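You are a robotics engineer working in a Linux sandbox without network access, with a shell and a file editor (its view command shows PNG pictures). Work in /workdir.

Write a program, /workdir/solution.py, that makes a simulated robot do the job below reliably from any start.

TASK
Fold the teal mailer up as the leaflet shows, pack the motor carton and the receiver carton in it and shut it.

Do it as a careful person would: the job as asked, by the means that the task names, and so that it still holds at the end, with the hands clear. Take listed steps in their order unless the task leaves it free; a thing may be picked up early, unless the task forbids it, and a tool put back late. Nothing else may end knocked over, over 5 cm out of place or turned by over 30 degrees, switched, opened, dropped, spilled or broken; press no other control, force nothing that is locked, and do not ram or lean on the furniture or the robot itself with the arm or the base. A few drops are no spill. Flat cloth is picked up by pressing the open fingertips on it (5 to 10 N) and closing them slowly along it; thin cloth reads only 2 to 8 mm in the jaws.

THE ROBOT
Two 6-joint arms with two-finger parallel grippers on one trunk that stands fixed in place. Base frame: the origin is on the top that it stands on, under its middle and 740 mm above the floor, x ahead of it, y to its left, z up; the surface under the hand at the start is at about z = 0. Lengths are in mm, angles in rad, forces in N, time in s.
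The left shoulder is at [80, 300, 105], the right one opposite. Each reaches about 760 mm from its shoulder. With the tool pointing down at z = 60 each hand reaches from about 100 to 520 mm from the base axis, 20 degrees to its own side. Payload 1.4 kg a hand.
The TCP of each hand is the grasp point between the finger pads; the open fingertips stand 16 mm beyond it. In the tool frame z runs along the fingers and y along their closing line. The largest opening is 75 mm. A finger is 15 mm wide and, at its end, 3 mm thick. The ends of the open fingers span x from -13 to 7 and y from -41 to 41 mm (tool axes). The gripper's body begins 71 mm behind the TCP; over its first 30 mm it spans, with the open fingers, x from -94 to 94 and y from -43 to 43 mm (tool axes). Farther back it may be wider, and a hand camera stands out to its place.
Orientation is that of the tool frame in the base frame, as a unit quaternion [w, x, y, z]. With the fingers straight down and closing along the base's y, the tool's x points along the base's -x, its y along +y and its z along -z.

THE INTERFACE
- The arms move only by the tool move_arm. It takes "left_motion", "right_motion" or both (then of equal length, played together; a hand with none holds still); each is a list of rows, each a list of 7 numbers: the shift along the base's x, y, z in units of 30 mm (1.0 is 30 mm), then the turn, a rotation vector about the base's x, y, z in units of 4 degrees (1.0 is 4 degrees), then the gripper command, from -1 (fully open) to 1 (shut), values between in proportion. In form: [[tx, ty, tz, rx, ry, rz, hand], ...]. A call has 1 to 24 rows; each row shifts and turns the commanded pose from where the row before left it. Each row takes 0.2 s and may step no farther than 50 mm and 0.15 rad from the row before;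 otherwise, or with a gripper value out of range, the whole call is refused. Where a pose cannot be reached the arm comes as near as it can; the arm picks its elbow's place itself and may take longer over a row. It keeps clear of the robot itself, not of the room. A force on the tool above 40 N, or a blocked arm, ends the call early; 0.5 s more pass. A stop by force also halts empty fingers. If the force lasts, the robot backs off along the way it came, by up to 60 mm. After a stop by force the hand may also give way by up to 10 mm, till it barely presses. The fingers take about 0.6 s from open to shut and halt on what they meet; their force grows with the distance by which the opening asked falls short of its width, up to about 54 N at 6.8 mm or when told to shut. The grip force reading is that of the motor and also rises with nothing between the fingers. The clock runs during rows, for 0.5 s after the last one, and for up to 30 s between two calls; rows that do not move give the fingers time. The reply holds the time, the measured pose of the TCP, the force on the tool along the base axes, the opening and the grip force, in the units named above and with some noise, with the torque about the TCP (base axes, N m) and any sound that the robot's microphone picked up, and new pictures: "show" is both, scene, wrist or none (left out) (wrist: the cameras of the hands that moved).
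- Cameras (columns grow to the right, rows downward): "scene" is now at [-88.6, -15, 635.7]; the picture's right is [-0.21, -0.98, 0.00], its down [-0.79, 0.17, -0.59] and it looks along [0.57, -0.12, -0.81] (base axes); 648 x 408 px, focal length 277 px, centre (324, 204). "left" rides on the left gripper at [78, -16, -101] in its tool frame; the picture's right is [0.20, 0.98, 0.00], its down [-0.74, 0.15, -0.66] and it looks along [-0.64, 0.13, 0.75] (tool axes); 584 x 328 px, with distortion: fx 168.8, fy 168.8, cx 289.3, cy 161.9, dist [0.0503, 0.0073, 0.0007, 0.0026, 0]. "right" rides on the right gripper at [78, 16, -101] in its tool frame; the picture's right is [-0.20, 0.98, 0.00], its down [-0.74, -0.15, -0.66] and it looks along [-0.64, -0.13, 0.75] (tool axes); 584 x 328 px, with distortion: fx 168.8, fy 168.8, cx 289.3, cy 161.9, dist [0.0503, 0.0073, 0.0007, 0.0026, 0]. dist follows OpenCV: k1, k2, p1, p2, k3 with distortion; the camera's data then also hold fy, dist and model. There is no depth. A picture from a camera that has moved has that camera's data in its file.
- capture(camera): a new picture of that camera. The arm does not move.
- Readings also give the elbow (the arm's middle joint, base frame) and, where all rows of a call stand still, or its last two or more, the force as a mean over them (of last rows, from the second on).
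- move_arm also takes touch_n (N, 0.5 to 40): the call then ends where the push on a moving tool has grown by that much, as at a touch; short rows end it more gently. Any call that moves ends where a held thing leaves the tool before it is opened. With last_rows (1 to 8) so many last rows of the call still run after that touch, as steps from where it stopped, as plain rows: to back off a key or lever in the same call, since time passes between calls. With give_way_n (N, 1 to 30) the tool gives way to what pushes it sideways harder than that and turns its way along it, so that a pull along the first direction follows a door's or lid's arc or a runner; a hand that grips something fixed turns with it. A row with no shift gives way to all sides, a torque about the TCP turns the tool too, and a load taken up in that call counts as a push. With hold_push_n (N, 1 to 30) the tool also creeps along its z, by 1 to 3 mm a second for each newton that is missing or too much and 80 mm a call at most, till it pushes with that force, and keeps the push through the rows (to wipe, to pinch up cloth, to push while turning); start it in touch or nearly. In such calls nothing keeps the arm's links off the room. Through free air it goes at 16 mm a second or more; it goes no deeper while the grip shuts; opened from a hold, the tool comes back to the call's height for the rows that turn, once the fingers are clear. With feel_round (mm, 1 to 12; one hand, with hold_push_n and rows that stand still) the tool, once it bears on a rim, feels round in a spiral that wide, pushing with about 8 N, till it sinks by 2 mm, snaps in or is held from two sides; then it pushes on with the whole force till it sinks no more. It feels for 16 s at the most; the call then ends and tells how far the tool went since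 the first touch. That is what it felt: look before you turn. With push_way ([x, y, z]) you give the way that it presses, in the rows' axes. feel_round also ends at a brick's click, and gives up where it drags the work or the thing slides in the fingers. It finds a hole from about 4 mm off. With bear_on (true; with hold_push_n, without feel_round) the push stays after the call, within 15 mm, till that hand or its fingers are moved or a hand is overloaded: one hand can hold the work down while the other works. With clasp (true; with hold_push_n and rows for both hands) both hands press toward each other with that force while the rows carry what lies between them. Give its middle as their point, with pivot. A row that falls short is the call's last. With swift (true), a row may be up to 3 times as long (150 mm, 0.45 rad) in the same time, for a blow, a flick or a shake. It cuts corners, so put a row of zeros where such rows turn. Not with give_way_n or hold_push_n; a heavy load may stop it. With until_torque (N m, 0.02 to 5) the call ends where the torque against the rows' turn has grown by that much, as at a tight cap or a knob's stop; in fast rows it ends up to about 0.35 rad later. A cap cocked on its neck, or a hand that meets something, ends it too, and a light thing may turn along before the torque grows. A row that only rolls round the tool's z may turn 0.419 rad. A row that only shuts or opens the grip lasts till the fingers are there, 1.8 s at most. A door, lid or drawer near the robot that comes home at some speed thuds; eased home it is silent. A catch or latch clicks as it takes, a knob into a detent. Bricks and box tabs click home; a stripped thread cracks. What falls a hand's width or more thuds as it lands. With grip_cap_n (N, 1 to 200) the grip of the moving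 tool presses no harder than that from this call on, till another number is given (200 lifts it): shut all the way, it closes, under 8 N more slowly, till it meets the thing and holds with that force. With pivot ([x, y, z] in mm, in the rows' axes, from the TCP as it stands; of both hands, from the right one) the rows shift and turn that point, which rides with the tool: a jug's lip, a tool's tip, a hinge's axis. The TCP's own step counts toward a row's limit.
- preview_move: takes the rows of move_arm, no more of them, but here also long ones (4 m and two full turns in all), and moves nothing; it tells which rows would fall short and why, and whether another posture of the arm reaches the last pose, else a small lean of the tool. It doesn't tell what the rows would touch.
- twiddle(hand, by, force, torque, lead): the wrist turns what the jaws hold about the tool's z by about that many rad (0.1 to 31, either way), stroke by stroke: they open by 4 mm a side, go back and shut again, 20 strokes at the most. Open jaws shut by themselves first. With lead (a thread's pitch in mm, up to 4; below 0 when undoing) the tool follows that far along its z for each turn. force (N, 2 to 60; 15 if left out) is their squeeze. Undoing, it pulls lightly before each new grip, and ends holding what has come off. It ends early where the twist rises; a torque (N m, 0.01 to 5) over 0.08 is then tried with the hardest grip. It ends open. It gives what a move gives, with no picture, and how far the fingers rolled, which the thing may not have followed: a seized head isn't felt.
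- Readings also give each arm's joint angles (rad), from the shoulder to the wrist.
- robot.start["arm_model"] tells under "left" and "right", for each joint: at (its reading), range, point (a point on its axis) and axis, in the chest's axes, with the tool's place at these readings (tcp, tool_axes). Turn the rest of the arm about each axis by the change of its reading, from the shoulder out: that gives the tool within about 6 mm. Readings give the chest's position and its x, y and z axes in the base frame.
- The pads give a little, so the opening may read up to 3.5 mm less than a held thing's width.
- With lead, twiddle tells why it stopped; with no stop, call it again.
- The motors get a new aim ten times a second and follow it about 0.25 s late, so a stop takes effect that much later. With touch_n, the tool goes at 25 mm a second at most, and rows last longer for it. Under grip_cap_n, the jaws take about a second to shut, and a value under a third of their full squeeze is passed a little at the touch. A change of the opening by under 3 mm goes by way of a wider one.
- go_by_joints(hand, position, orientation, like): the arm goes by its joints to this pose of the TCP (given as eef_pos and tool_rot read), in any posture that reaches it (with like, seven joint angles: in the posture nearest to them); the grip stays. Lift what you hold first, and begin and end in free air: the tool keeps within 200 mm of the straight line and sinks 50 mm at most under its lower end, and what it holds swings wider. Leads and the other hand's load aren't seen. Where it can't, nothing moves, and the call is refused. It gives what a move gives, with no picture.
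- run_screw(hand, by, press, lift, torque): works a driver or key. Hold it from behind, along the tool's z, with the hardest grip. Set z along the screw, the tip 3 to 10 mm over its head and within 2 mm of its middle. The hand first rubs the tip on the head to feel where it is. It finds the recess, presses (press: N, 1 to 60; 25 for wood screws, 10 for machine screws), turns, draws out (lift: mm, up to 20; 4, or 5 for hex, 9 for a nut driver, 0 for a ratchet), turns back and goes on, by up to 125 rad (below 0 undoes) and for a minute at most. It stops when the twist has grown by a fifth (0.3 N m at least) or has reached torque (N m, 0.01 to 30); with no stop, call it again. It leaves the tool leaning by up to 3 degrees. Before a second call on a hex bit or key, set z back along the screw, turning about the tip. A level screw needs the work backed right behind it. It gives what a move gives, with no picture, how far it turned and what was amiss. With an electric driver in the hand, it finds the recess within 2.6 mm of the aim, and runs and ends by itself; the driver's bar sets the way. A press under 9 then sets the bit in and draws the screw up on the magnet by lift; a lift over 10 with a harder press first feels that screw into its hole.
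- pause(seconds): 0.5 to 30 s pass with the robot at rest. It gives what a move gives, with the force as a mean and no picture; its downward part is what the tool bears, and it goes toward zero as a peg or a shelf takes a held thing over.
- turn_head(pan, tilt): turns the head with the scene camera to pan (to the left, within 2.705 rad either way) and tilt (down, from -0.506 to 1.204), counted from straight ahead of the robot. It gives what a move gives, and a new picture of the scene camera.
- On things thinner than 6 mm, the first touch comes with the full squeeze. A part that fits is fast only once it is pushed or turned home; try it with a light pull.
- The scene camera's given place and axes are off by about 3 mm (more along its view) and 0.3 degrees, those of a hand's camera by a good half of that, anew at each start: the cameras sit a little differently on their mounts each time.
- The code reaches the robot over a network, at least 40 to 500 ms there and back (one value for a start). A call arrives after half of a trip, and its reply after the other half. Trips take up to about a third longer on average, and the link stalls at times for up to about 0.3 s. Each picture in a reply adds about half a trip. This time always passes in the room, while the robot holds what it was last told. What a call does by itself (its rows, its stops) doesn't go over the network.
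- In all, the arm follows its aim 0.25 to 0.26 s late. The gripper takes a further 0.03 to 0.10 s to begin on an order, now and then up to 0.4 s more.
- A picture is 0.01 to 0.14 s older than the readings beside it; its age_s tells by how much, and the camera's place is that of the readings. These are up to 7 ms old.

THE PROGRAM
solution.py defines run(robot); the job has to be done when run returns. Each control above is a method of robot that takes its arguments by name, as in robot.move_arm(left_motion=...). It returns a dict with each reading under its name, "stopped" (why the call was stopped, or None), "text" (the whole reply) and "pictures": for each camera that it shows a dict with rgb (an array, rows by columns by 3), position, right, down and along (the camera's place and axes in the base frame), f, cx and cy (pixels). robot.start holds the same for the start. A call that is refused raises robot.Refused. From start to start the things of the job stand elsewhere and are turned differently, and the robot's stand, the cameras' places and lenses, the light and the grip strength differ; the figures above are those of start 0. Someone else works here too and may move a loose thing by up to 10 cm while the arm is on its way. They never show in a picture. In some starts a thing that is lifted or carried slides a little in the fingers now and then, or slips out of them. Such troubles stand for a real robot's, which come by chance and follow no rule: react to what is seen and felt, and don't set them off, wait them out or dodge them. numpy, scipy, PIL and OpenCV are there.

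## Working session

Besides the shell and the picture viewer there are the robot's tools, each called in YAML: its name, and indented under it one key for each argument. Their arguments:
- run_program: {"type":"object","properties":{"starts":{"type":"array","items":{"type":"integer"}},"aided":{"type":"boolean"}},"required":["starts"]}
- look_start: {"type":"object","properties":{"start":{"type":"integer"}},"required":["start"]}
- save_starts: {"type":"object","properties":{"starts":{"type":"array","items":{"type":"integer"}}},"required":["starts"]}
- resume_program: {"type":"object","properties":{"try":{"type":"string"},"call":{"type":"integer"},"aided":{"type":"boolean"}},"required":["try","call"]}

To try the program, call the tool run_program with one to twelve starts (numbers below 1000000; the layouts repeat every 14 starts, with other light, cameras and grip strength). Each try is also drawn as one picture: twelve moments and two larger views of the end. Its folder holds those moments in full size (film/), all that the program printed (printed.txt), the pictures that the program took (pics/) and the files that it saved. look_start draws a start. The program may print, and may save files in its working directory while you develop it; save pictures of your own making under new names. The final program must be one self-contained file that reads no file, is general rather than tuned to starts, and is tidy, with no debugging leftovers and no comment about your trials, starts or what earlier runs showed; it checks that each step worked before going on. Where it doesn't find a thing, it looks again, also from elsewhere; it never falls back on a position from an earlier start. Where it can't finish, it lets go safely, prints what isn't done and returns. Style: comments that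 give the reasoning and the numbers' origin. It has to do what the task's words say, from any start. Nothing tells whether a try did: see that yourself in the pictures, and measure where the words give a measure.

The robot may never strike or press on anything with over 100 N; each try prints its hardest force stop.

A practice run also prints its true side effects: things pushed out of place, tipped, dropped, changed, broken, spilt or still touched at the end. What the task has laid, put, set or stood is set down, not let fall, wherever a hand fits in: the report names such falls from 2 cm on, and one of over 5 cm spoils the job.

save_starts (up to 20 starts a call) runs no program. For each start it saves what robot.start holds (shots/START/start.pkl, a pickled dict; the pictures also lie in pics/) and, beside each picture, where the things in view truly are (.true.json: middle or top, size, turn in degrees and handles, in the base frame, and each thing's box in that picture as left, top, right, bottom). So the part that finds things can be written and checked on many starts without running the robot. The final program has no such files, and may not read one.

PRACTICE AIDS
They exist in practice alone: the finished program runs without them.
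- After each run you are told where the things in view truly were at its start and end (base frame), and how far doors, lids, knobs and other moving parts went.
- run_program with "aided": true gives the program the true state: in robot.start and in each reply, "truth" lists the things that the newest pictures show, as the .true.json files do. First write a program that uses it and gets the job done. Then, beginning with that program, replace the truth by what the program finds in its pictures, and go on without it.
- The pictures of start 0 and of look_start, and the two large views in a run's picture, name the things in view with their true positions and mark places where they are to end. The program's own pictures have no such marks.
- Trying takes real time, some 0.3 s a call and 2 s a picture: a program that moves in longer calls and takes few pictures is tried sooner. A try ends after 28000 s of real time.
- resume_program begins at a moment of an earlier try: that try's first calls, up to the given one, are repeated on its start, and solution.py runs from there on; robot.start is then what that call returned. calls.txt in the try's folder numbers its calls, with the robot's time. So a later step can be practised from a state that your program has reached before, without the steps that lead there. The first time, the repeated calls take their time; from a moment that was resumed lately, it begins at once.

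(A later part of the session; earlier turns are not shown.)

```bash
cd /workdir; ls -R runs/003_start4; cat runs/003_start4/calls.txt; python3 -c "
import cv2,numpy as np,glob
fs=sorted(glob.glob('runs/003_start4/pics/*scene.png'))[1:]
ims=[cv2.imread(f) for f in fs]
while len(ims)<8: ims.append(ims[0]*0)
cv2.imwrite('tmp/m.png',np.vstack([np.hstack(ims[i:i+2]) for i in range(0,8,2)]))
"; grep "teal" runs/003_start4/printed.txt | sort -u
```

```text
runs/003_start4:
calls.txt
film
film.png
pics
printed.txt
solution.py

runs/003_start4/film:
00_0s.png
01_1s.png
02_3s.png
03_3s.png
04_5s.png
05_6s.png
06_8s.png
07_12s.png
08_14s.png
09_14s.png
10_16s.png
11_16s.png

runs/003_start4/pics:
000_left.json
000_left.png
000_right.json
000_right.png
000_scene.json
000_scene.png
001_scene.json
001_scene.png
002_scene.json
002_scene.png
003_scene.json
003_scene.png
004_scene.json
004_scene.png
005_scene.json
005_scene.png
006_scene.json
006_scene.png
007_scene.json
007_scene.png
008_scene.json
008_scene.png
1 1.3 s turn_head
2 3.4 s turn_head
3 5.0 s turn_head
4 6.4 s turn_head
5 7.7 s turn_head
6 12.4 s turn_head
7 13.7 s turn_head
8 15.6 s turn_head
    {'name': 'teal mailer front wall', 'centre': [347.0, -127.0, 2.0], 'moves': 'turns', 'axis': [-0.57, -0.82, 0.0], 'pivot': [322.0, -109.0, 2.0], 'now': 0.0, 'shut_open': [90.0, 0.0]}
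    {'name': 'teal mailer inside', 'top': [279.0, -79.0, 3.0], 'size': [122.0, 71.0], 'yaw': 55.0}
    {'name': 'teal mailer left back ear', 'centre': [160.0, -120.0, 2.0], 'handles': [[154.0, -135.0, 2.0]], 'moves': 'turns', 'axis': [-0.82, 0.57, 0.0], 'pivot': [170.0, -101.0, 2.0], 'now': 0.0, 'shut_open': [90.0, 0.0]}
    {'name': 'teal mailer left front ear', 'centre': [288.0, -209.0, 2.0], 'handles': [[276.0, -220.0, 2.0]], 'moves': 'turns', 'axis': [-0.82, 0.57, 0.0], 'pivot': [302.0, -193.0, 2.0], 'now': -0.0, 'shut_open': [90.0, 0.0]}
    {'name': 'teal mailer left inner wall', 'centre': [179.0, -230.0, 2.0], 'handles': [[166.0, -248.0, 2.0]], 'moves': 'turns', 'axis': [-0.82, 0.57, 0.0], 'pivot': [195.0, -205.0, 2.0], 'now': -0.0, 'shut_open': [90.0, 0.0]}
    {'name': 'teal mailer left outer wall', 'centre': [217.0, -175.0, 2.0], 'moves': 'turns', 'axis': [-0.82, 0.57, 0.0], 'pivot': [234.0, -150.0, 2.0], 'now': -0.0, 'shut_open': [90.0, 0.0]}
    {'name': 'teal mailer left wall top', 'centre': [197.0, -203.0, 2.0], 'moves': 'turns', 'axis': [-0.82, 0.57, 0.0], 'pivot': [199.0, -200.0, 2.0], 'now': -0.0, 'shut_open': [90.0, 0.0]}
    {'name': 'teal mailer right back ear', 'centre': [276.0, 46.0, 2.0], 'handles': [[288.0, 57.0, 2.0]], 'moves': 'turns', 'axis': [0.82, -0.57, 0.0], 'pivot': [262.0, 30.0, 2.0], 'now': 0.0, 'shut_open': [90.0, 0.0]}
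    {'name': 'teal mailer right front ear', 'centre': [404.0, -43.0, 2.0], 'handles': [[410.0, -28.0, 2.0]], 'moves': 'turns', 'axis': [0.82, -0.57, 0.0], 'pivot': [393.0, -62.0, 2.0], 'now': -0.0, 'shut_open': [90.0, 0.0]}
    {'name': 'teal mailer right inner wall', 'centre': [385.0, 67.0, 2.0], 'handles': [[398.0, 85.0, 2.0]], 'moves': 'turns', 'axis': [0.82, -0.57, 0.0], 'pivot': [368.0, 43.0, 2.0], 'now': -0.0, 'shut_open': [90.0, 0.0]}
    {'name': 'teal mailer right lid wing', 'centre': [207.0, 86.0, 2.0], 'handles': [[211.0, 109.0, 2.0]], 'moves': 'turns', 'axis': [0.82, -0.57, 0.0], 'pivot': [195.0, 67.0, 2.0], 'now': 0.0, 'shut_open': [90.0, 0.0]}
    {'name': 'teal mailer right outer wall', 'centre': [347.0, 12.0, 2.0], 'moves': 'turns', 'axis': [0.82, -0.57, 0.0], 'pivot': [329.0, -13.0, 2.0], 'now': -0.0, 'shut_open': [90.0, 0.0]}
    {'name': 'teal mailer right wall top', 'centre': [366.0, 40.0, 2.0], 'moves': 'turns', 'axis': [0.82, -0.57, 0.0], 'pivot': [364.0, 37.0, 2.0], 'now': -0.0, 'shut_open': [90.0, 0.0]}
    {'name': 'teal mailer', 'centre': [282.0, -81.0, 2.0], 'size': [166.0, 98.0, 3.0], 'yaw': 55.0, 'tilt': 0, 'foot_top_z': [0.0, 3.0]}
```

View /workdir/tmp/m.png

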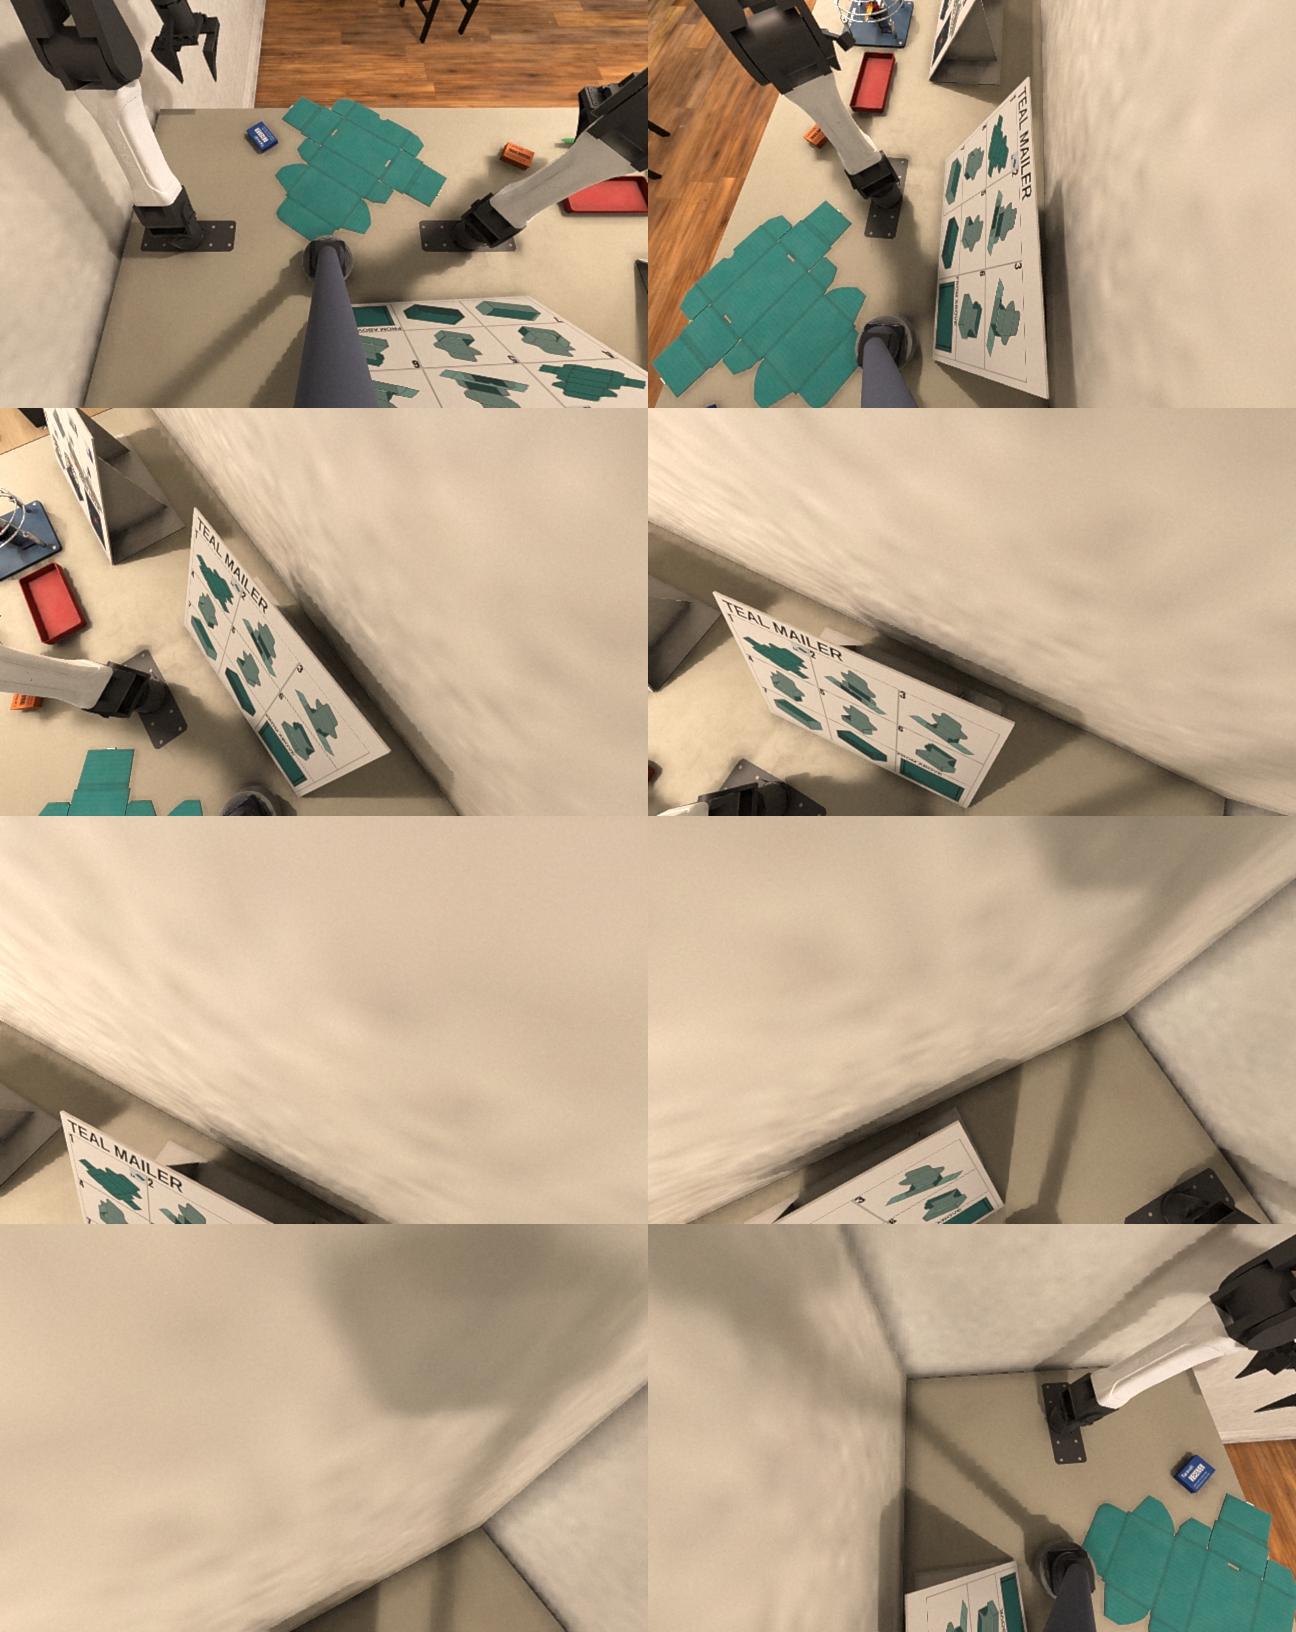

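View /workdir/runs/003_start4/film.png

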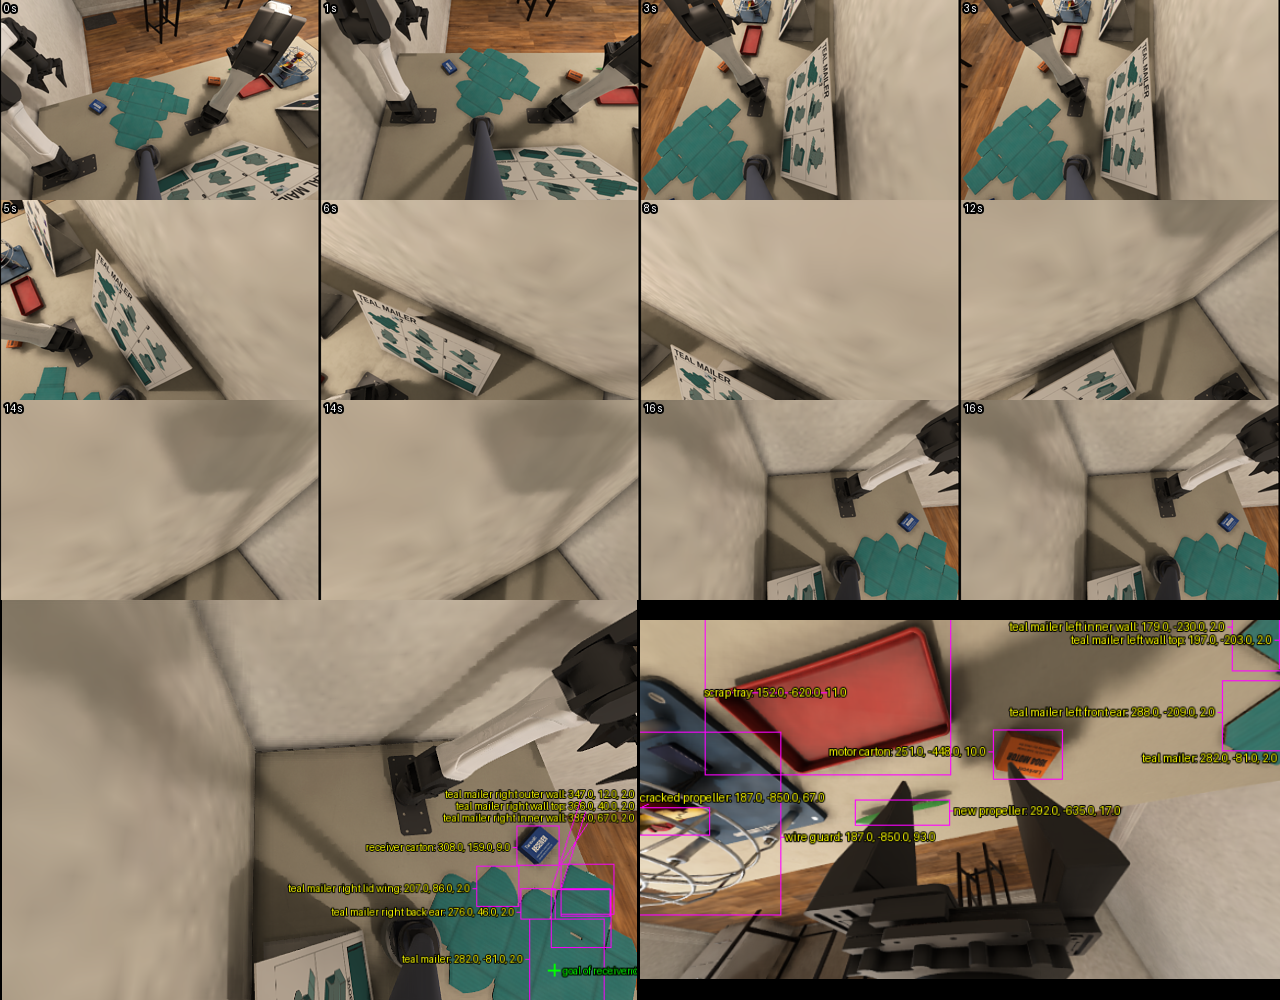

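```bash
cd /workdir; cat runs/003_start4/pics/00[1-4]_scene.json; echo; head -c 1500 runs/003_start4/printed.txt | head -3; python3 -c "
import cv2,numpy as np
im=cv2.imread('runs/003_start4/pics/002_scene.png')
src=np.float32([[1030-648,76],[1049-648,398],[935-648,360],[946-648,152]])
dst=np.float32([[0,0],[1260,0],[1260,900],[0,900]])
H=cv2.getPerspectiveTransform(src,dst)
cv2.imwrite('tmp/m.png',cv2.warpPerspective(im,H,(1260,900),flags=cv2.INTER_CUBIC))
"
python3 - <<'E'
import pickle,numpy as np
for i in range(14):
    d=pickle.load(open(f'/workdir/shots/{i}/start.pkl','rb'))
    p=d['pictures']
    print(i,p['scene']['position'],p['scene']['f'],d['head pan, tilt'],p['left']['f'],d['left_eef_pos'],d['right_eef_pos'],d['chest position'])
E
```

```text
{"position": [-104.1, 0.1, 619.1], "right": [0.001, -1.0, 0.0], "down": [-0.9323, -0.0009, -0.3617], "along": [0.3617, 0.0003, -0.9323], "f": 288.5, "cx": 324.0, "cy": 204.0, "age_s": 0.032}{"position": [-155.9, -55.7, 619.1], "right": [-0.9974, -0.0727, 0.0], "down": [-0.0677, 0.9298, -0.3618], "along": [0.0263, -0.3609, -0.9322], "f": 288.5, "cx": 324.0, "cy": 204.0, "age_s": 0.022}{"position": [-192.9, -45.1, 619.1], "right": [-0.8082, 0.5889, 0.0], "down": [0.549, 0.7534, -0.3619], "along": [-0.2131, -0.2925, -0.9322], "f": 288.5, "cx": 324.0, "cy": 204.0, "age_s": 0.038}{"position": [-210.5, -23.9, 619.1], "right": [-0.4281, 0.9037, 0.0], "down": [0.8425, 0.3991, -0.3619], "along": [-0.3271, -0.1549, -0.9322], "f": 288.5, "cx": 324.0, "cy": 204.0, "age_s": 0.028}
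0 1.2 [-1.041e+02  1.000e-01  6.191e+02] [ 3.617e-01  3.000e-04 -9.323e-01]
    {'name': 'teal mailer', 'centre': [282.0, -81.0, 2.0], 'size': [166.0, 98.0, 3.0], 'yaw': 55.0, 'tilt': 0, 'foot_top_z': [0.0, 3.0]}
    {'name': 'motor carton', 'centre': [251.0, -448.0, 10.0], 'size': [62.0, 44.0, 20.0], 'yaw': -119.0, 'tilt': 0, 'foot_top_z': [0.0, 20.0]}
0 [-88.6 -15.  635.7] 276.8 [-0.208, 0.946] 168.8 [397.5, 294.1, 115.2] [190.3, -628.2, 117.4] [0.1, -0.2, 105.0]
1 [-94.1 -18.2 630.4] 303.3 [-0.269, 1.021] 168.8 [396.9, 294.9, 115.0] [204.7, -518.7, 119.8] [-0.0, -0.1, 104.9]
2 [-106.1  -17.4  619.8] 253.2 [-0.312, 1.189] 168.8 [399.0, 295.1, 116.3] [191.0, -629.6, 118.0] [0.0, -0.1, 105.0]
3 [-98.8 -12.5 624.5] 308.0 [-0.202, 1.11] 168.8 [397.3, 294.8, 115.2] [398.4, -295.2, 121.2] [-0.0, 0.1, 105.0]
4 [-97.2 -22.4 628.5] 288.5 [-0.344, 1.047] 168.8 [399.3, 294.3, 110.5] [191.8, -526.5, 120.0] [0.0, 0.1, 104.9]
5 [-97.6  -2.2 624.5] 298.2 [-0.035, 1.11] 168.8 [398.8, 294.0, 116.3] [399.3, -294.4, 121.2] [0.1, -0.0, 104.9]
6 [-101.4  -21.9  624.7] 260.6 [-0.358, 1.108] 168.8 [396.3, 294.2, 115.6] [397.9, -294.8, 121.1] [-0.1, 0.1, 104.8]
7 [-87.8   9.  635.4] 244.6 [0.124, 0.949] 168.8 [392.3, 294.8, 120.0] [398.3, -295.0, 122.3] [-0.1, -0.1, 105.0]
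8 [-111.7  -31.3  620.4] 307.5 [-0.574, 1.178] 168.8 [398.6, 294.5, 116.1] [188.9, -628.9, 117.8] [-0.0, -0.0, 105.0]
9 [-100.   -14.5  623.9] 334.5 [-0.237, 1.121] 168.8 [397.1, 294.8, 116.5] [189.2, -628.7, 117.9] [0.1, 0.1, 105.1]
10 [-91.  -11.2 632.1] 280.7 [-0.162, 0.997] 168.8 [397.5, 294.7, 114.9] [200.4, -624.7, 117.2] [-0.1, 0.1, 105.1]
11 [-94.8   5.1 627.3] 248.8 [0.079, 1.065] 168.8 [392.0, 294.3, 117.3] [398.4, -294.8, 120.9] [-0.0, 0.0, 105.0]
12 [-88.5  -1.5 633.9] 243.1 [-0.021, 0.97] 168.8 [397.0, 294.7, 115.8] [171.5, -535.2, 120.2] [-0.0, 0.1, 105.0]
13 [-106.   -14.5  619.1] 317.3 [-0.262, 1.201] 168.8 [398.5, 294.0, 118.0] [189.9, -628.8, 119.7] [0.0, 0.1, 105.0]
```

View /workdir/tmp/m.png

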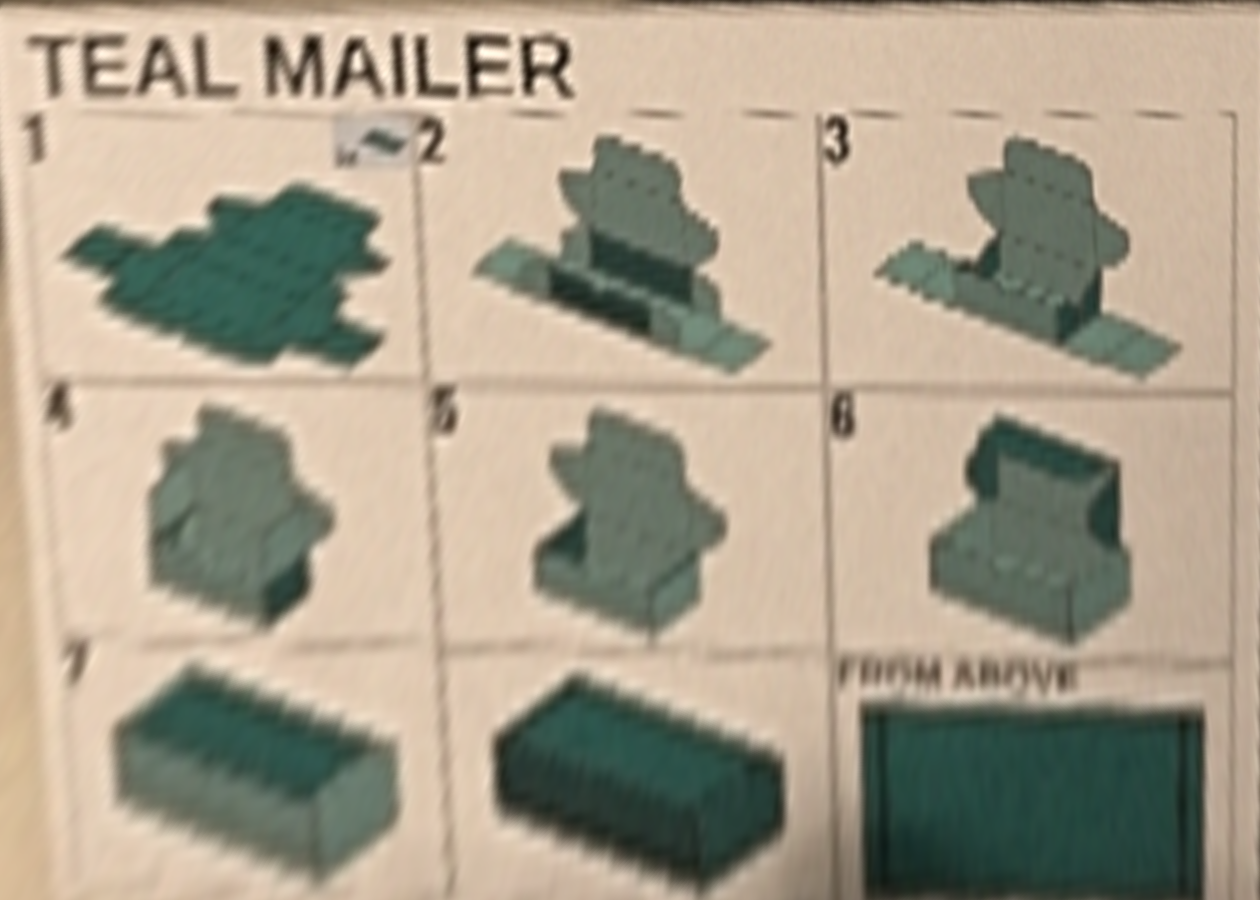

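```bash
mkdir -p /workdir/dev; cd /workdir/dev; cat > kin.py <<'E'
import numpy as np, pickle
from scipy.spatial.transform import Rotation as Rot
from scipy.optimize import least_squares
def quat2R(q): return Rot.from_quat([q[1],q[2],q[3],q[0]]).as_matrix()
def R2quat(R):
    q=Rot.from_matrix(R).as_quat(); return [q[3],q[0],q[1],q[2]]
def rv(v): return Rot.from_rotvec(v).as_matrix()
IDX=[0,1,3,4,5,6]
class Kin:
    def __init__(s,m,chest=(0,0,105.)):
        s.at=np.array(m['at'])[IDX]; s.rng=np.array(m['range'])[IDX]
        s.pt=np.array(m['point'])[IDX]+chest; s.ax=np.array(m['axis'])[IDX]
        s.ax/=np.linalg.norm(s.ax,axis=1)[:,None]
        s.tcp=np.array(m['tcp'])+chest
        U,_,V=np.linalg.svd(np.array(m['tool_axes']).T); s.R=U@V
    def fk(s,q,full=False):
        R=np.eye(3); t=np.zeros(3); P=[];A=[]
        for i in range(6):
            P.append(R@s.pt[i]+t); A.append(R@s.ax[i])
            Ri=rv(s.ax[i]*(q[i]-s.at[i]))
            t=t+R@(s.pt[i]-Ri@s.pt[i]); R=R@Ri
        if full: return R@s.tcp+t,R@s.R,np.array(P),np.array(A)
        return R@s.tcp+t,R@s.R
    def ik(s,p,R,q0=None,lim=True):
        q=np.array(s.at if q0 is None else q0,float)
        for it in range(60):
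            pp,RR,P,A=s.fk(q,True)
            e=np.r_[p-pp,150*Rot.from_matrix(R@RR.T).as_rotvec()]
            if np.abs(e).max()<0.02: break
            J=np.vstack([np.cross(A,pp-P).T,150*A.T])
            dq=np.linalg.solve(J.T@J+25*np.eye(6),J.T@e)
            dq*=min(1,0.4/np.abs(dq).max())
            q=q+dq
            if lim: q=np.clip(q,s.rng[:,0],s.rng[:,1])
        return q,np.linalg.norm(e)
def load(i=0):
    d=pickle.load(open(f'/workdir/shots/{i}/start.pkl','rb'))
    return {h:Kin(d['arm_model'][h]) for h in('left','right')}
def tool(z,y):
    z=np.array(z,float); z/=np.linalg.norm(z); y=np.array(y,float); y=y-z*(y@z); y/=np.linalg.norm(y)
    return np.column_stack([np.cross(y,z),y,z])
E
cat > base.py <<'E'
import numpy as np, json, time
from scipy.spatial.transform import Rotation as Rot
def quat2R(q): return Rot.from_quat([q[1],q[2],q[3],q[0]]).as_matrix()
def rv(v): return Rot.from_rotvec(v).as_matrix()
def tool(z,y):
    z=np.array(z,float); z/=np.linalg.norm(z); y=np.array(y,float); y=y-z*(y@z); y/=np.linalg.norm(y)
    return np.column_stack([np.cross(y,z),y,z])
np.set_printoptions(precision=1,suppress=True,linewidth=200)
H=('left','right')
class Bot:
    def __init__(s,robot):
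        s.robot=robot; s.r=robot.start; s.n=0
        s.cmd={h:s.pose(h) for h in H}
        s.grip={h:1-2*s.r[h+'_width']/75 for h in H}
        s.grip={h:float(np.clip(s.grip[h],-1,1)) for h in H}
    def pose(s,h): return np.array(s.r[h+'_eef_pos']),quat2R(s.r[h+'_tool_rot'])
    def rows(s,h,way,step,n=None):
        p,R=s.cmd[h]; g=s.grip[h]; out=[]
        for w in way:
            p1=p if w[0] is None else np.array(w[0],float); R1=R if w[1] is None else w[1]
            g1=g if len(w)<3 or w[2] is None else w[2]
            r=Rot.from_matrix(R1@R.T).as_rotvec()
            k=n or max(1,int(np.ceil(max(np.linalg.norm(p1-p)/step,np.linalg.norm(r)/min(0.14,step*0.01)))))
            for i in range(k): out.append([*((p1-p)/k/30),*(np.degrees(r)/k/4),g1])
            p,R,g=p1,R1,g1
        return out
    def go(s,left=None,right=None,step=30,hold=0,show=None,**kw):
        m={}
        for h,w in (('left',left),('right',right)):
            if w is None: continue
            if isinstance(w,tuple): w=[w]
            m[h]=s.rows(h,w,step)
        N=max(len(v) for v in m.values())+hold
        for h in m: m[h]+= [[0]*6+[m[h][-1][6]]]*(N-len(m[h]))
        for i in range(0,N,24):
            a={h+'_motion':[[float(x) for x in r] for r in m[h][i:i+24]] for h in m}
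            if show and i+24>=N: a['show']=show
            s.r=s.robot.move_arm(**a,**kw); s.n+=1
            for h in m:
                p,R=s.cmd[h]
                for r in m[h][i:i+24]:
                    p=p+30*np.array(r[:3]); R=rv(np.radians(4*np.array(r[3:6])))@R
                s.cmd[h]=(p,R); s.grip[h]=r[6]
            if s.r['stopped']:
                print('  STOP',s.r['stopped'])
                for h in m: s.cmd[h]=s.pose(h)
                break
        for h in m: s.rep(h)
        return s.r
    def rep(s,h):
        p,R=s.pose(h); c,Rc=s.cmd[h]
        print(f'#{s.n} t={s.r["t"]}',h[0],'p',p,'err',p-c,np.degrees(Rot.from_matrix(R@Rc.T).as_rotvec()),'F',s.r[h+'_contact_force'],'w',s.r[h+'_width'],'q',np.round(np.array(s.r[h+'_joint angles'])[[0,1,3,4,5,6]],2).tolist())
    def cap(s,c):
        r=s.robot.capture(camera=c); s.n+=1
        if 'left_eef_pos' in r: s.r=r
        return r
    def head(s,pan,tilt):
        s.r=s.robot.turn_head(pan=pan,tilt=tilt); s.n+=1; return s.r
def angles(r):
    return {t['name'][12:]:t['now'] for t in r.get('truth',[]) if 'now' in t}
E
cat > mk.sh <<'E'
#!/bin/bash
cd /workdir/dev; cat "$@" > /workdir/solution.py; python3 -m py_compile /workdir/solution.py
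E
chmod +x mk.sh
cat > e1.py <<'E'
def run(robot):
    b=Bot(robot)
    D=tool([0,0,-1],[0,1,0])
    b.head(0,1.2)
    b.go(left=([300,200,200],D),right=([300,-250,200],D))
    # camera straight down: tool tilted forward 40 degrees
    def look(yaw,t=40):
        y=np.radians(yaw); t=np.radians(t)
        return tool([-np.sin(t)*np.cos(y),-np.sin(t)*np.sin(y),-np.cos(t)],[-np.sin(y),np.cos(y),0])
    b.go(right=([330,-100,100],tool([0,0,-1],[-0.7,0.7,0])),show='both')
    print(b.r['text'])
    b.go(right=([280,-80,60],None),show='wrist')
    b.go(right=([220,-120,60],None),show='wrist')
    b.go(right=([180,-20,60],None),show='wrist')
    b.go(right=([300,-100,150],tool([0.0,0.7,-0.7],[-1,0,0])),left=([300,100,150],tool([0.0,-0.7,-0.7],[1,0,0])),show='both')
    b.go(right=([300,-30,150],tool([0.0,1,-0.3],[-1,0,0]),1),left=([300,30,150],tool([0.0,-1,-0.3],[1,0,0]),1),show='both')
    b.go(right=([300,-30,150],tool([0.0,1,-0.3],[0,0.3,1]),1),show='both')
    b.cap('left')
    b.go(right=(None,None,-1),hold=3,show='both')
    b.cap('left')
E
./mk.sh base.py e1.py
```

```text
(no output)
```

run_program:
  starts: [4]
  aided: true

```text
start 4: the program ran to its end; ended at 15 s after 12 calls; force stops 0; side effects: none; picture: runs/004_start4/film.png
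truly, at the start (base frame, mm): teal mailer middle [282.0, -81.0, 2.0], turned 55.0 degrees; motor carton middle [251.0, -448.0, 10.0], turned -119.0 degrees; teal mailer inside top [279.0, -79.0, 3.0], turned 55.0 degrees; receiver carton middle [308.0, 159.0, 9.0], turned 37.0 degrees; scrap tray middle [152.0, -620.0, 11.0], turned 90.0 degrees; new propeller middle [292.0, -635.0, 17.0], turned 90.0 degrees; teal mailer right inner wall middle [385.0, 67.0, 2.0], turned to -0.0 degrees (shut 90.0, open 0.0); teal mailer right wall top middle [366.0, 40.0, 2.0], turned to -0.0 degrees (shut 90.0, open 0.0); teal mailer right back ear middle [276.0, 46.0, 2.0], turned to 0.0 degrees (shut 90.0, open 0.0); teal mailer right lid wing middle [207.0, 86.0, 2.0], turned to 0.0 degrees (shut 90.0, open 0.0); teal mailer right outer wall middle [347.0, 12.0, 2.0], turned to -0.0 degrees (shut 90.0, open 0.0); teal mailer left inner wall middle [179.0, -230.0, 2.0], turned to -0.0 degrees (shut 90.0, open 0.0); wire guard middle [187.0, -850.0, 93.0], turned 90.0 degrees; cracked propeller middle [187.0, -850.0, 67.0], turned 90.0 degrees; teal mailer left wall top middle [197.0, -203.0, 2.0], turned to -0.0 degrees (shut 90.0, open 0.0); teal mailer left front ear middle [288.0, -209.0, 2.0], turned to -0.0 degrees (shut 90.0, open 0.0)
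truly, at the end (base frame, mm): teal mailer middle [281.0, -82.0, 2.0], turned 55.0 degrees; motor carton middle [251.0, -448.0, 10.0], turned -119.0 degrees; teal mailer inside top [278.0, -80.0, 3.0], turned 55.0 degrees; receiver carton middle [308.0, 159.0, 9.0], turned 37.0 degrees; teal mailer right inner wall middle [385.0, 66.0, 2.0], turned to -0.0 degrees (shut 90.0, open 0.0); teal mailer right wall top middle [366.0, 39.0, 2.0], turned to -0.0 degrees (shut 90.0, open 0.0); teal mailer right back ear middle [275.0, 46.0, 2.0], turned to 0.0 degrees (shut 90.0, open 0.0); teal mailer left front ear middle [287.0, -210.0, 2.0], turned to -0.0 degrees (shut 90.0, open 0.0); teal mailer right outer wall middle [347.0, 12.0, 2.0], turned to 0.0 degrees (shut 90.0, open 0.0); teal mailer right lid wing middle [206.0, 85.0, 2.0], turned to 0.0 degrees (shut 90.0, open 0.0); teal mailer left inner wall middle [178.0, -230.0, 2.0], turned to 0.0 degrees (shut 90.0, open 0.0); teal mailer left wall top middle [197.0, -203.0, 2.0], turned to 0.0 degrees (shut 90.0, open 0.0); teal mailer left outer wall middle [216.0, -175.0, 2.0], turned to -0.0 degrees (shut 90.0, open 0.0); teal mailer right front ear middle [403.0, -43.0, 2.0], turned to 0.0 degrees (shut 90.0, open 0.0); teal mailer front wall middle [346.0, -127.0, 2.0], turned to -0.0 degrees (shut 90.0, open 0.0); teal mailer back wall middle [216.0, -36.0, 2.0], turned to -0.0 degrees (shut 90.0, open 0.0)
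truly, parts that move: teal mailer right inner wall turns from 90 (shut) to 0 (open) degrees: -0 at the start, -0 to -0 on the way, -0 at the end; teal mailer right wall top turns from 90 (shut) to 0 (open) degrees: -0 at the start, -0 to -0 on the way, -0 at the end; teal mailer right back ear turns from 90 (shut) to 0 (open) degrees: 0 at the start, 0 to 0 on the way, 0 at the end; teal mailer right lid wing turns from 90 (shut) to 0 (open) degrees: 0 at the start, 0 to 0 on the way, 0 at the end; teal mailer right outer wall turns from 90 (shut) to 0 (open) degrees: -0 at the start, -0 to -0 on the way, 0 at the end; teal mailer left inner wall turns from 90 (shut) to 0 (open) degrees: -0 at the start, -0 to -0 on the way, 0 at the end; teal mailer left wall top turns from 90 (shut) to 0 (open) degrees: -0 at the start, -0 to -0 on the way, 0 at the end; teal mailer left front ear turns from 90 (shut) to 0 (open) degrees: -0 at the start, -0 to -0 on the way, -0 at the end
.7 171.3] err [ 32.6  23.7 -28.7] [-1. -1.  0.] F [4.3, -0.2, 0.9] w 75.0 q [0.23, 0.2, 1.42, 1.5, 1.56, 0.23]
#2 t=2.9 r p [ 241.  -401.9  151.8] err [ -59.  -151.9  -48.2] [0.5 0.7 0.2] F [2.6, -3.4, 0.1] w 75.0 q [-0.42, -0.08, 1.8, 1.44, 1.57, -0.43]
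#3 t=4.9 r p [ 271.7 -250.6   59.8] err [ -58.3 -150.6  -40.2] [ 0.4  0.  -0.8] F [3.1, 0.5, 1.7] w 75.0 q [0.31, -0.03, 2.11, 1.05, 1.57, -0.46]
t: 4.9
left_eef_pos: [332.5, 223.6, 171.3]
left_tool_rot: [0.009, 0.001, 1.0, -0.009]
left_contact_force: [3.4, -0.6, 0.6]
left_moment: [-0.1, -0.15, -0.01]
left_width: 75.0
left_grip_force: 0.0
left_joint angles: [0.23, 0.201, 0.0, 1.415, 1.503, 1.559, 0.23]
left_elbow: [130.9, 283.1, 364.1]
right_eef_pos: [271.7, -250.6, 59.8]
right_tool_rot: [0.001, -0.376, 0.927, 0.003]
right_contact_force: [3.1, 0.5, 1.7]
right_moment: [0.01, 0.15, -0.04]
right_width: 75.0
right_grip_force: 0.2
right_joint angles: [0.314, -0.026, 0.0, 2.114, 1.054, 1.566, -0.457]
right_elbow: [73.2, -296.2, 369.0]
right joints allow a turn about the tool's z of: [2.793, -1.571]
chest position: [0.0, 0.1, 104.9]
chest axes: [[1.0, 0.0, 0.0], [0.0, 1.0, 0.0], [0.0, 0.0, 1.0]]
head pan, tilt: [0.002, 1.201]
#4 t=6.1 r p [ 220.7 -231.    17.7] err [ -59.3 -151.   -42.3] [-0.   1.   0.3] F [3.5, 1.3, 0.8] w 75.0 q [0.48, -0.1, 2.37, 0.9, 1.56, -0.31]
#5 t=7.0 r p [ 211.  -235.7   17.9] err [  -9.  -115.7  -42.1] [0.2 0.4 0.3] F [3.0, 1.1, 0.6] w 75.0 q [0.48, -0.16, 2.41, 0.9, 1.56, -0.31]
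#6 t=7.8 r p [ 211.  -235.7   17.9] err [  31.  -215.7  -42.1] [0.2 0.4 0.3] F [2.5, 0.8, -0.3] w 75.0 q [0.48, -0.16, 2.41, 0.9, 1.56, -0.31]
#7 t=11.0 l p [326.2 125.7 131.3] err [ 26.2  25.7 -18.7] [-0.1 -0.3  0.5] F [-2.2, 0.9, -0.6] w 75.0 q [0.32, -0.06, 1.94, 0.94, 0.84, -1.12]
#7 t=11.0 r p [ 328.6 -317.1  107.8] err [  28.6 -217.1  -42.2] [-1.   0.3 -0.3] F [-1.1, 1.3, -0.6] w 75.0 q [-0.36, 0.16, 1.8, 1.51, 0.86, -2.05]
#8 t=12.4 l p [325.6 108.9 126.5] err [ 25.6  78.9 -23.5] [21.5  0.3 -0. ] F [2.3, -0.2, 1.9] w 0.0 q [0.32, -0.06, 2.02, 0.81, 0.73, -1.08]
#8 t=12.4 r p [ 328.6 -317.2  107.8] err [  28.6 -287.2  -42.2] [-29.3   0.4  -0.2] F [-1.7, 2.0, -0.3] w 0.0 q [-0.36, 0.16, 1.8, 1.51, 0.86, -2.05]
#9 t=13.3 r p [ 329.5 -316.3  106.5] err [  29.5 -286.3  -43.5] [-22.4 -74.5  45.9] F [1.0, -1.8, 1.1] w 0.0 q [-0.35, 0.18, 1.78, 1.52, 0.86, -2.0]
#11 t=15.2 r p [ 329.5 -316.5  106.4] err [  29.5 -286.5  -43.6] [-22.4 -74.5  45.9] F [-1.5, 1.2, -1.5] w 75.0 q [-0.35, 0.19, 1.78, 1.52, 0.86, -2.0]
```

```bash
cd /workdir; cat runs/004_start4/printed.txt | head -5; cat runs/004_start4/calls.txt
```

```text
#2 t=2.9 l p [332.6 223.7 171.3] err [ 32.6  23.7 -28.7] [-1. -1.  0.] F [4.3, -0.2, 0.9] w 75.0 q [0.23, 0.2, 1.42, 1.5, 1.56, 0.23]
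#2 t=2.9 r p [ 241.  -401.9  151.8] err [ -59.  -151.9  -48.2] [0.5 0.7 0.2] F [2.6, -3.4, 0.1] w 75.0 q [-0.42, -0.08, 1.8, 1.44, 1.57, -0.43]
#3 t=4.9 r p [ 271.7 -250.6   59.8] err [ -58.3 -150.6  -40.2] [ 0.4  0.  -0.8] F [3.1, 0.5, 1.7] w 75.0 q [0.31, -0.03, 2.11, 1.05, 1.57, -0.46]
t: 4.9
left_eef_pos: [332.5, 223.6, 171.3]
1 1.3 s turn_head
2 2.9 s move_arm
3 4.9 s move_arm
4 6.1 s move_arm
5 7.0 s move_arm
6 7.8 s move_arm
7 11.0 s move_arm
8 12.4 s move_arm
9 13.3 s move_arm
10 13.4 s capture
11 15.2 s move_arm
12 15.4 s capture
```

```bash
cd /workdir/dev; python3 - <<'E'
s=open('base.py').read()
s=s.replace("""            if s.r['stopped']:
""","""            ex=extra(s.r)
            if ex: print('  TEXT',ex)
            if s.r['stopped']:
""")
s+='''
def extra(r):
    return [l for l in r['text'].split('\\n') if l and l.split(':')[0] not in r and 'allow a turn' not in l and not l.startswith('pictures')]
'''
open('base.py','w').write(s)
E
cat > e1.py <<'E'
def run(robot):
    b=Bot(robot)
    D=tool([0,0,-1],[0,1,0])
    b.head(0,1.2)
    b.go(left=([300,200,130],D),right=([300,-250,130],D))
    b.go(right=([370,-130,100],tool([0,0,-1],[0.57,0.82,0])),show='wrist')
    b.go(right=([340,-110,60],None),show='wrist')
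    b.go(right=([260,-160,60],None),show='wrist')
    b.go(right=([250,-20,60],None),show='wrist')
    b.go(right=([300,-70,150],tool([0.3,0.7,-0.7],[-0.9,0.4,0])),left=([300,70,150],tool([0.3,-0.7,-0.7],[0.9,0.4,0])),show='both')
    b.go(right=([300,-30,150],tool([0.3,1,-0.3],[-1,0.3,0]),1),left=([300,30,150],tool([0.3,-1,-0.3],[1,0.3,0]),1),show='both')
    b.go(right=([300,-30,150],tool([0.3,1,-0.3],[0,0.3,1]),1),show='both')
    b.cap('left')
    b.go(right=(None,None,-1),hold=3,show='both')
    b.cap('left')
    b.go(right=([300,-100,150],tool([0.3,0.7,-0.7],[-0.9,0.4,0])))
    b.go(right=([300,-250,250],D))
    b.go(right=([300,-250,130],D))
E
./mk.sh base.py e1.py
```

```text
(no output)
```

run_program:
  starts: [4]

```text
start 4: the program ran to its end; ended at 26 s after 15 calls; force stops 0; side effects: none; picture: runs/005_start4/film.png
truly, at the start (base frame, mm): teal mailer middle [282.0, -81.0, 2.0], turned 55.0 degrees; motor carton middle [251.0, -448.0, 10.0], turned -119.0 degrees; teal mailer inside top [279.0, -79.0, 3.0], turned 55.0 degrees; receiver carton middle [308.0, 159.0, 9.0], turned 37.0 degrees; scrap tray middle [152.0, -620.0, 11.0], turned 90.0 degrees; new propeller middle [292.0, -635.0, 17.0], turned 90.0 degrees; teal mailer right inner wall middle [385.0, 67.0, 2.0], turned to -0.0 degrees (shut 90.0, open 0.0); teal mailer right wall top middle [366.0, 40.0, 2.0], turned to -0.0 degrees (shut 90.0, open 0.0); teal mailer right back ear middle [276.0, 46.0, 2.0], turned to 0.0 degrees (shut 90.0, open 0.0); teal mailer right lid wing middle [207.0, 86.0, 2.0], turned to 0.0 degrees (shut 90.0, open 0.0); teal mailer right outer wall middle [347.0, 12.0, 2.0], turned to -0.0 degrees (shut 90.0, open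 0.0); teal mailer left inner wall middle [179.0, -230.0, 2.0], turned to -0.0 degrees (shut 90.0, open 0.0); wire guard middle [187.0, -850.0, 93.0], turned 90.0 degrees; cracked propeller middle [187.0, -850.0, 67.0], turned 90.0 degrees; teal mailer left wall top middle [197.0, -203.0, 2.0], turned to -0.0 degrees (shut 90.0, open 0.0); teal mailer left front ear middle [288.0, -209.0, 2.0], turned to -0.0 degrees (shut 90.0, open 0.0)
truly, at the end (base frame, mm): teal mailer middle [282.0, -81.0, 2.0], turned 55.0 degrees; motor carton middle [251.0, -448.0, 10.0], turned -119.0 degrees; teal mailer inside top [279.0, -79.0, 3.0], turned 55.0 degrees; receiver carton middle [308.0, 159.0, 9.0], turned 37.0 degrees; teal mailer left front ear middle [288.0, -209.0, 2.0], turned to -0.0 degrees (shut 90.0, open 0.0); teal mailer left outer wall middle [217.0, -175.0, 2.0], turned to -0.0 degrees (shut 90.0, open 0.0); teal mailer right back ear middle [276.0, 46.0, 2.0], turned to 0.0 degrees (shut 90.0, open 0.0); teal mailer right outer wall middle [347.0, 12.0, 2.0], turned to -0.0 degrees (shut 90.0, open 0.0); teal mailer front wall middle [347.0, -127.0, 2.0], turned to 0.0 degrees (shut 90.0, open 0.0); teal mailer left wall top middle [197.0, -203.0, 2.0], turned to -0.0 degrees (shut 90.0, open 0.0); teal mailer right wall top middle [366.0, 40.0, 2.0], turned to -0.0 degrees (shut 90.0, open 0.0); teal mailer right inner wall middle [385.0, 67.0, 2.0], turned to -0.0 degrees (shut 90.0, open 0.0); teal mailer left inner wall middle [179.0, -230.0, 2.0], turned to -0.0 degrees (shut 90.0, open 0.0); teal mailer right lid wing middle [207.0, 86.0, 2.0], turned to 0.0 degrees (shut 90.0, open 0.0); teal mailer back wall middle [216.0, -36.0, 2.0], turned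 to -0.0 degrees (shut 90.0, open 0.0); teal mailer right front ear middle [404.0, -43.0, 2.0], turned to -0.0 degrees (shut 90.0, open 0.0)
truly, parts that move: teal mailer right inner wall turns from 90 (shut) to 0 (open) degrees: -0 at the start, -0 to -0 on the way, -0 at the end; teal mailer right wall top turns from 90 (shut) to 0 (open) degrees: -0 at the start, -0 to -0 on the way, -0 at the end; teal mailer right back ear turns from 90 (shut) to 0 (open) degrees: 0 at the start, 0 to 0 on the way, 0 at the end; teal mailer right lid wing turns from 90 (shut) to 0 (open) degrees: 0 at the start, 0 to 0 on the way, 0 at the end; teal mailer right outer wall turns from 90 (shut) to 0 (open) degrees: -0 at the start, -0 to -0 on the way, -0 at the end; teal mailer left inner wall turns from 90 (shut) to 0 (open) degrees: -0 at the start, -0 to -0 on the way, -0 at the end; teal mailer left wall top turns from 90 (shut) to 0 (open) degrees: -0 at the start, -0 to -0 on the way, -0 at the end; teal mailer left front ear turns from 90 (shut) to 0 (open) degrees: -0 at the start, -0 to -0 on the way, -0 at the end
#2 t=3.9 l p [298.9 200.7 127.8] err [-1.1  0.7 -2.2] [-0.3  0.9  0. ] F [3.4, -0.2, 0.6] w 75.0 q [0.33, 0.12, 1.7, 1.34, 1.56, 0.33]
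#2 t=3.9 r p [ 299.2 -249.1  131.2] err [-0.8  0.9  1.2] [ 0.6 -0.2  0.3] F [-5.0, -2.5, -3.5] w 75.0 q [0.17, 0.05, 1.74, 1.34, 1.56, 0.17]
#3 t=5.5 r p [ 366.2 -134.2  103.2] err [-3.8 -4.2  3.2] [0.2 0.3 0.5] F [-7.0, -3.5, -3.1] w 75.0 q [0.39, 0.39, 1.45, 1.31, 1.57, 0.99]
#4 t=6.5 r p [ 339.9 -111.    57.8] err [-0.1 -1.  -2.2] [-0.3  1.   0.3] F [5.5, 3.1, 1.0] w 75.0 q [0.48, 0.36, 1.66, 1.13, 1.57, 1.08]
#5 t=7.9 r p [ 258.7 -159.    60.5] err [-1.3  1.   0.5] [-0.2  0.9 -0.3] F [4.5, 3.3, 1.4] w 75.0 q [0.46, 0.01, 2.08, 1.07, 1.57, 1.07]
#6 t=9.5 r p [248.3 -20.8  59.7] err [-1.7 -0.8 -0.3] [ 0.8 -0.   0.3] F [-3.2, -4.0, -2.4] w 75.0 q [0.84, 0.27, 1.78, 1.08, 1.56, 1.45]
#7 t=12.9 l p [300.6  71.9 148.2] err [ 0.6  1.9 -1.8] [0.7 0.7 0.7] F [2.1, -0.2, 1.2] w 75.0 q [0.61, -0.27, 2.12, 0.56, 1.18, -0.38]
#7 t=12.9 r p [299.6 -70.1 147.7] err [-0.4 -0.1 -2.3] [-0.5  0.8 -0.4] F [1.0, 2.1, 0.3] w 75.0 q [0.62, -0.27, 2.12, 0.55, 1.18, -0.38]
#8 t=14.4 l p [300.5  29.5 153.7] err [ 0.5 -0.5  3.7] [ 0.2 -0.4  0.2] F [-0.2, -1.2, 1.9] w 0.0 q [0.58, -0.35, 2.51, -0.22, 0.91, -0.24]
#8 t=14.4 r p [301.7 -30.2 152.4] err [ 1.7 -0.2  2.4] [-0.1 -0.5  0. ] F [-0.6, 0.9, 2.7] w 0.0 q [0.57, -0.35, 2.51, -0.24, 0.9, -0.24]
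#9 t=17.4 r p [300.3 -28.9 152.5] err [0.3 1.1 2.5] [-0.2 -0.7  0. ] F [-0.3, -0.4, 1.9] w 0.0 q [0.42, -0.16, 2.53, -0.39, 0.76, 1.17]
#11 t=19.3 r p [300.2 -29.3 151.2] err [0.2 0.7 1.2] [-0.1 -0.7 -0.1] F [-1.3, 0.8, 0.2] w 75.0 q [0.42, -0.16, 2.54, -0.4, 0.76, 1.17]
#13 t=22.3 r p [ 301.1 -100.2  148. ] err [ 1.1 -0.2 -2. ] [ 0.7  0.6 -0.4] F [1.6, 2.2, -0.6] w 75.0 q [0.5, -0.33, 2.17, 0.6, 1.09, -0.46]
#14 t=24.4 r p [ 299.8 -212.4  223.3] err [ -0.2  37.6 -26.7] [  7.3 -10.6  15.8] F [-1.9, -0.6, -3.1] w 75.0 q [0.28, -0.01, 1.42, 1.52, 1.47, 0.02]
#15 t=25.8 r p [ 299.8 -212.2  103.3] err [ -0.2  37.8 -26.7] [ 7.1 -9.9 15.5] F [3.2, 1.8, 1.5] w 75.0 q [0.28, -0.07, 1.97, 1.06, 1.47, 0.02]
```

```bash
cd /workdir; ls runs/005_start4/pics/*.png; cat > dev/mont.py <<'E'
import cv2,numpy as np,sys,glob
# usage: mont.py out cols scale files...
out=sys.argv[1]; cols=int(sys.argv[2]); sc=float(sys.argv[3]); fs=sys.argv[4:]
ims=[]
for f in fs:
    im=cv2.imread(f); im=cv2.resize(im,None,fx=sc,fy=sc,interpolation=cv2.INTER_CUBIC if sc>1 else cv2.INTER_AREA)
    cv2.putText(im,f.split('/')[-1][:-4],(3,14),0,0.5,(0,255,255),1); ims.append(im)
h=max(i.shape[0] for i in ims); w=max(i.shape[1] for i in ims)
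rows=(len(ims)+cols-1)//cols
M=np.zeros((rows*h,cols*w,3),np.uint8)
for k,im in enumerate(ims): M[k//cols*h:k//cols*h+im.shape[0],k%cols*w:k%cols*w+im.shape[1]]=im
cv2.imwrite(out,M)
E
python3 dev/mont.py tmp/m.png 2 1.4 $(ls runs/005_start4/pics/*right.png | sed -n 2,5p); python3 dev/mont.py tmp/m1.png 3 1 $(ls runs/005_start4/pics/*.png | tail -n +9)
```

```text
runs/005_start4/pics/000_left.png
runs/005_start4/pics/000_right.png
runs/005_start4/pics/000_scene.png
runs/005_start4/pics/001_scene.png
runs/005_start4/pics/003_right.png
runs/005_start4/pics/004_right.png
runs/005_start4/pics/006_right.png
runs/005_start4/pics/007_right.png
runs/005_start4/pics/008_left.png
runs/005_start4/pics/008_right.png
runs/005_start4/pics/008_scene.png
runs/005_start4/pics/009_left.png
runs/005_start4/pics/009_right.png
runs/005_start4/pics/009_scene.png
runs/005_start4/pics/010_right.png
runs/005_start4/pics/010_scene.png
runs/005_start4/pics/011_left.png
runs/005_start4/pics/012_right.png
runs/005_start4/pics/012_scene.png
runs/005_start4/pics/013_left.png
```

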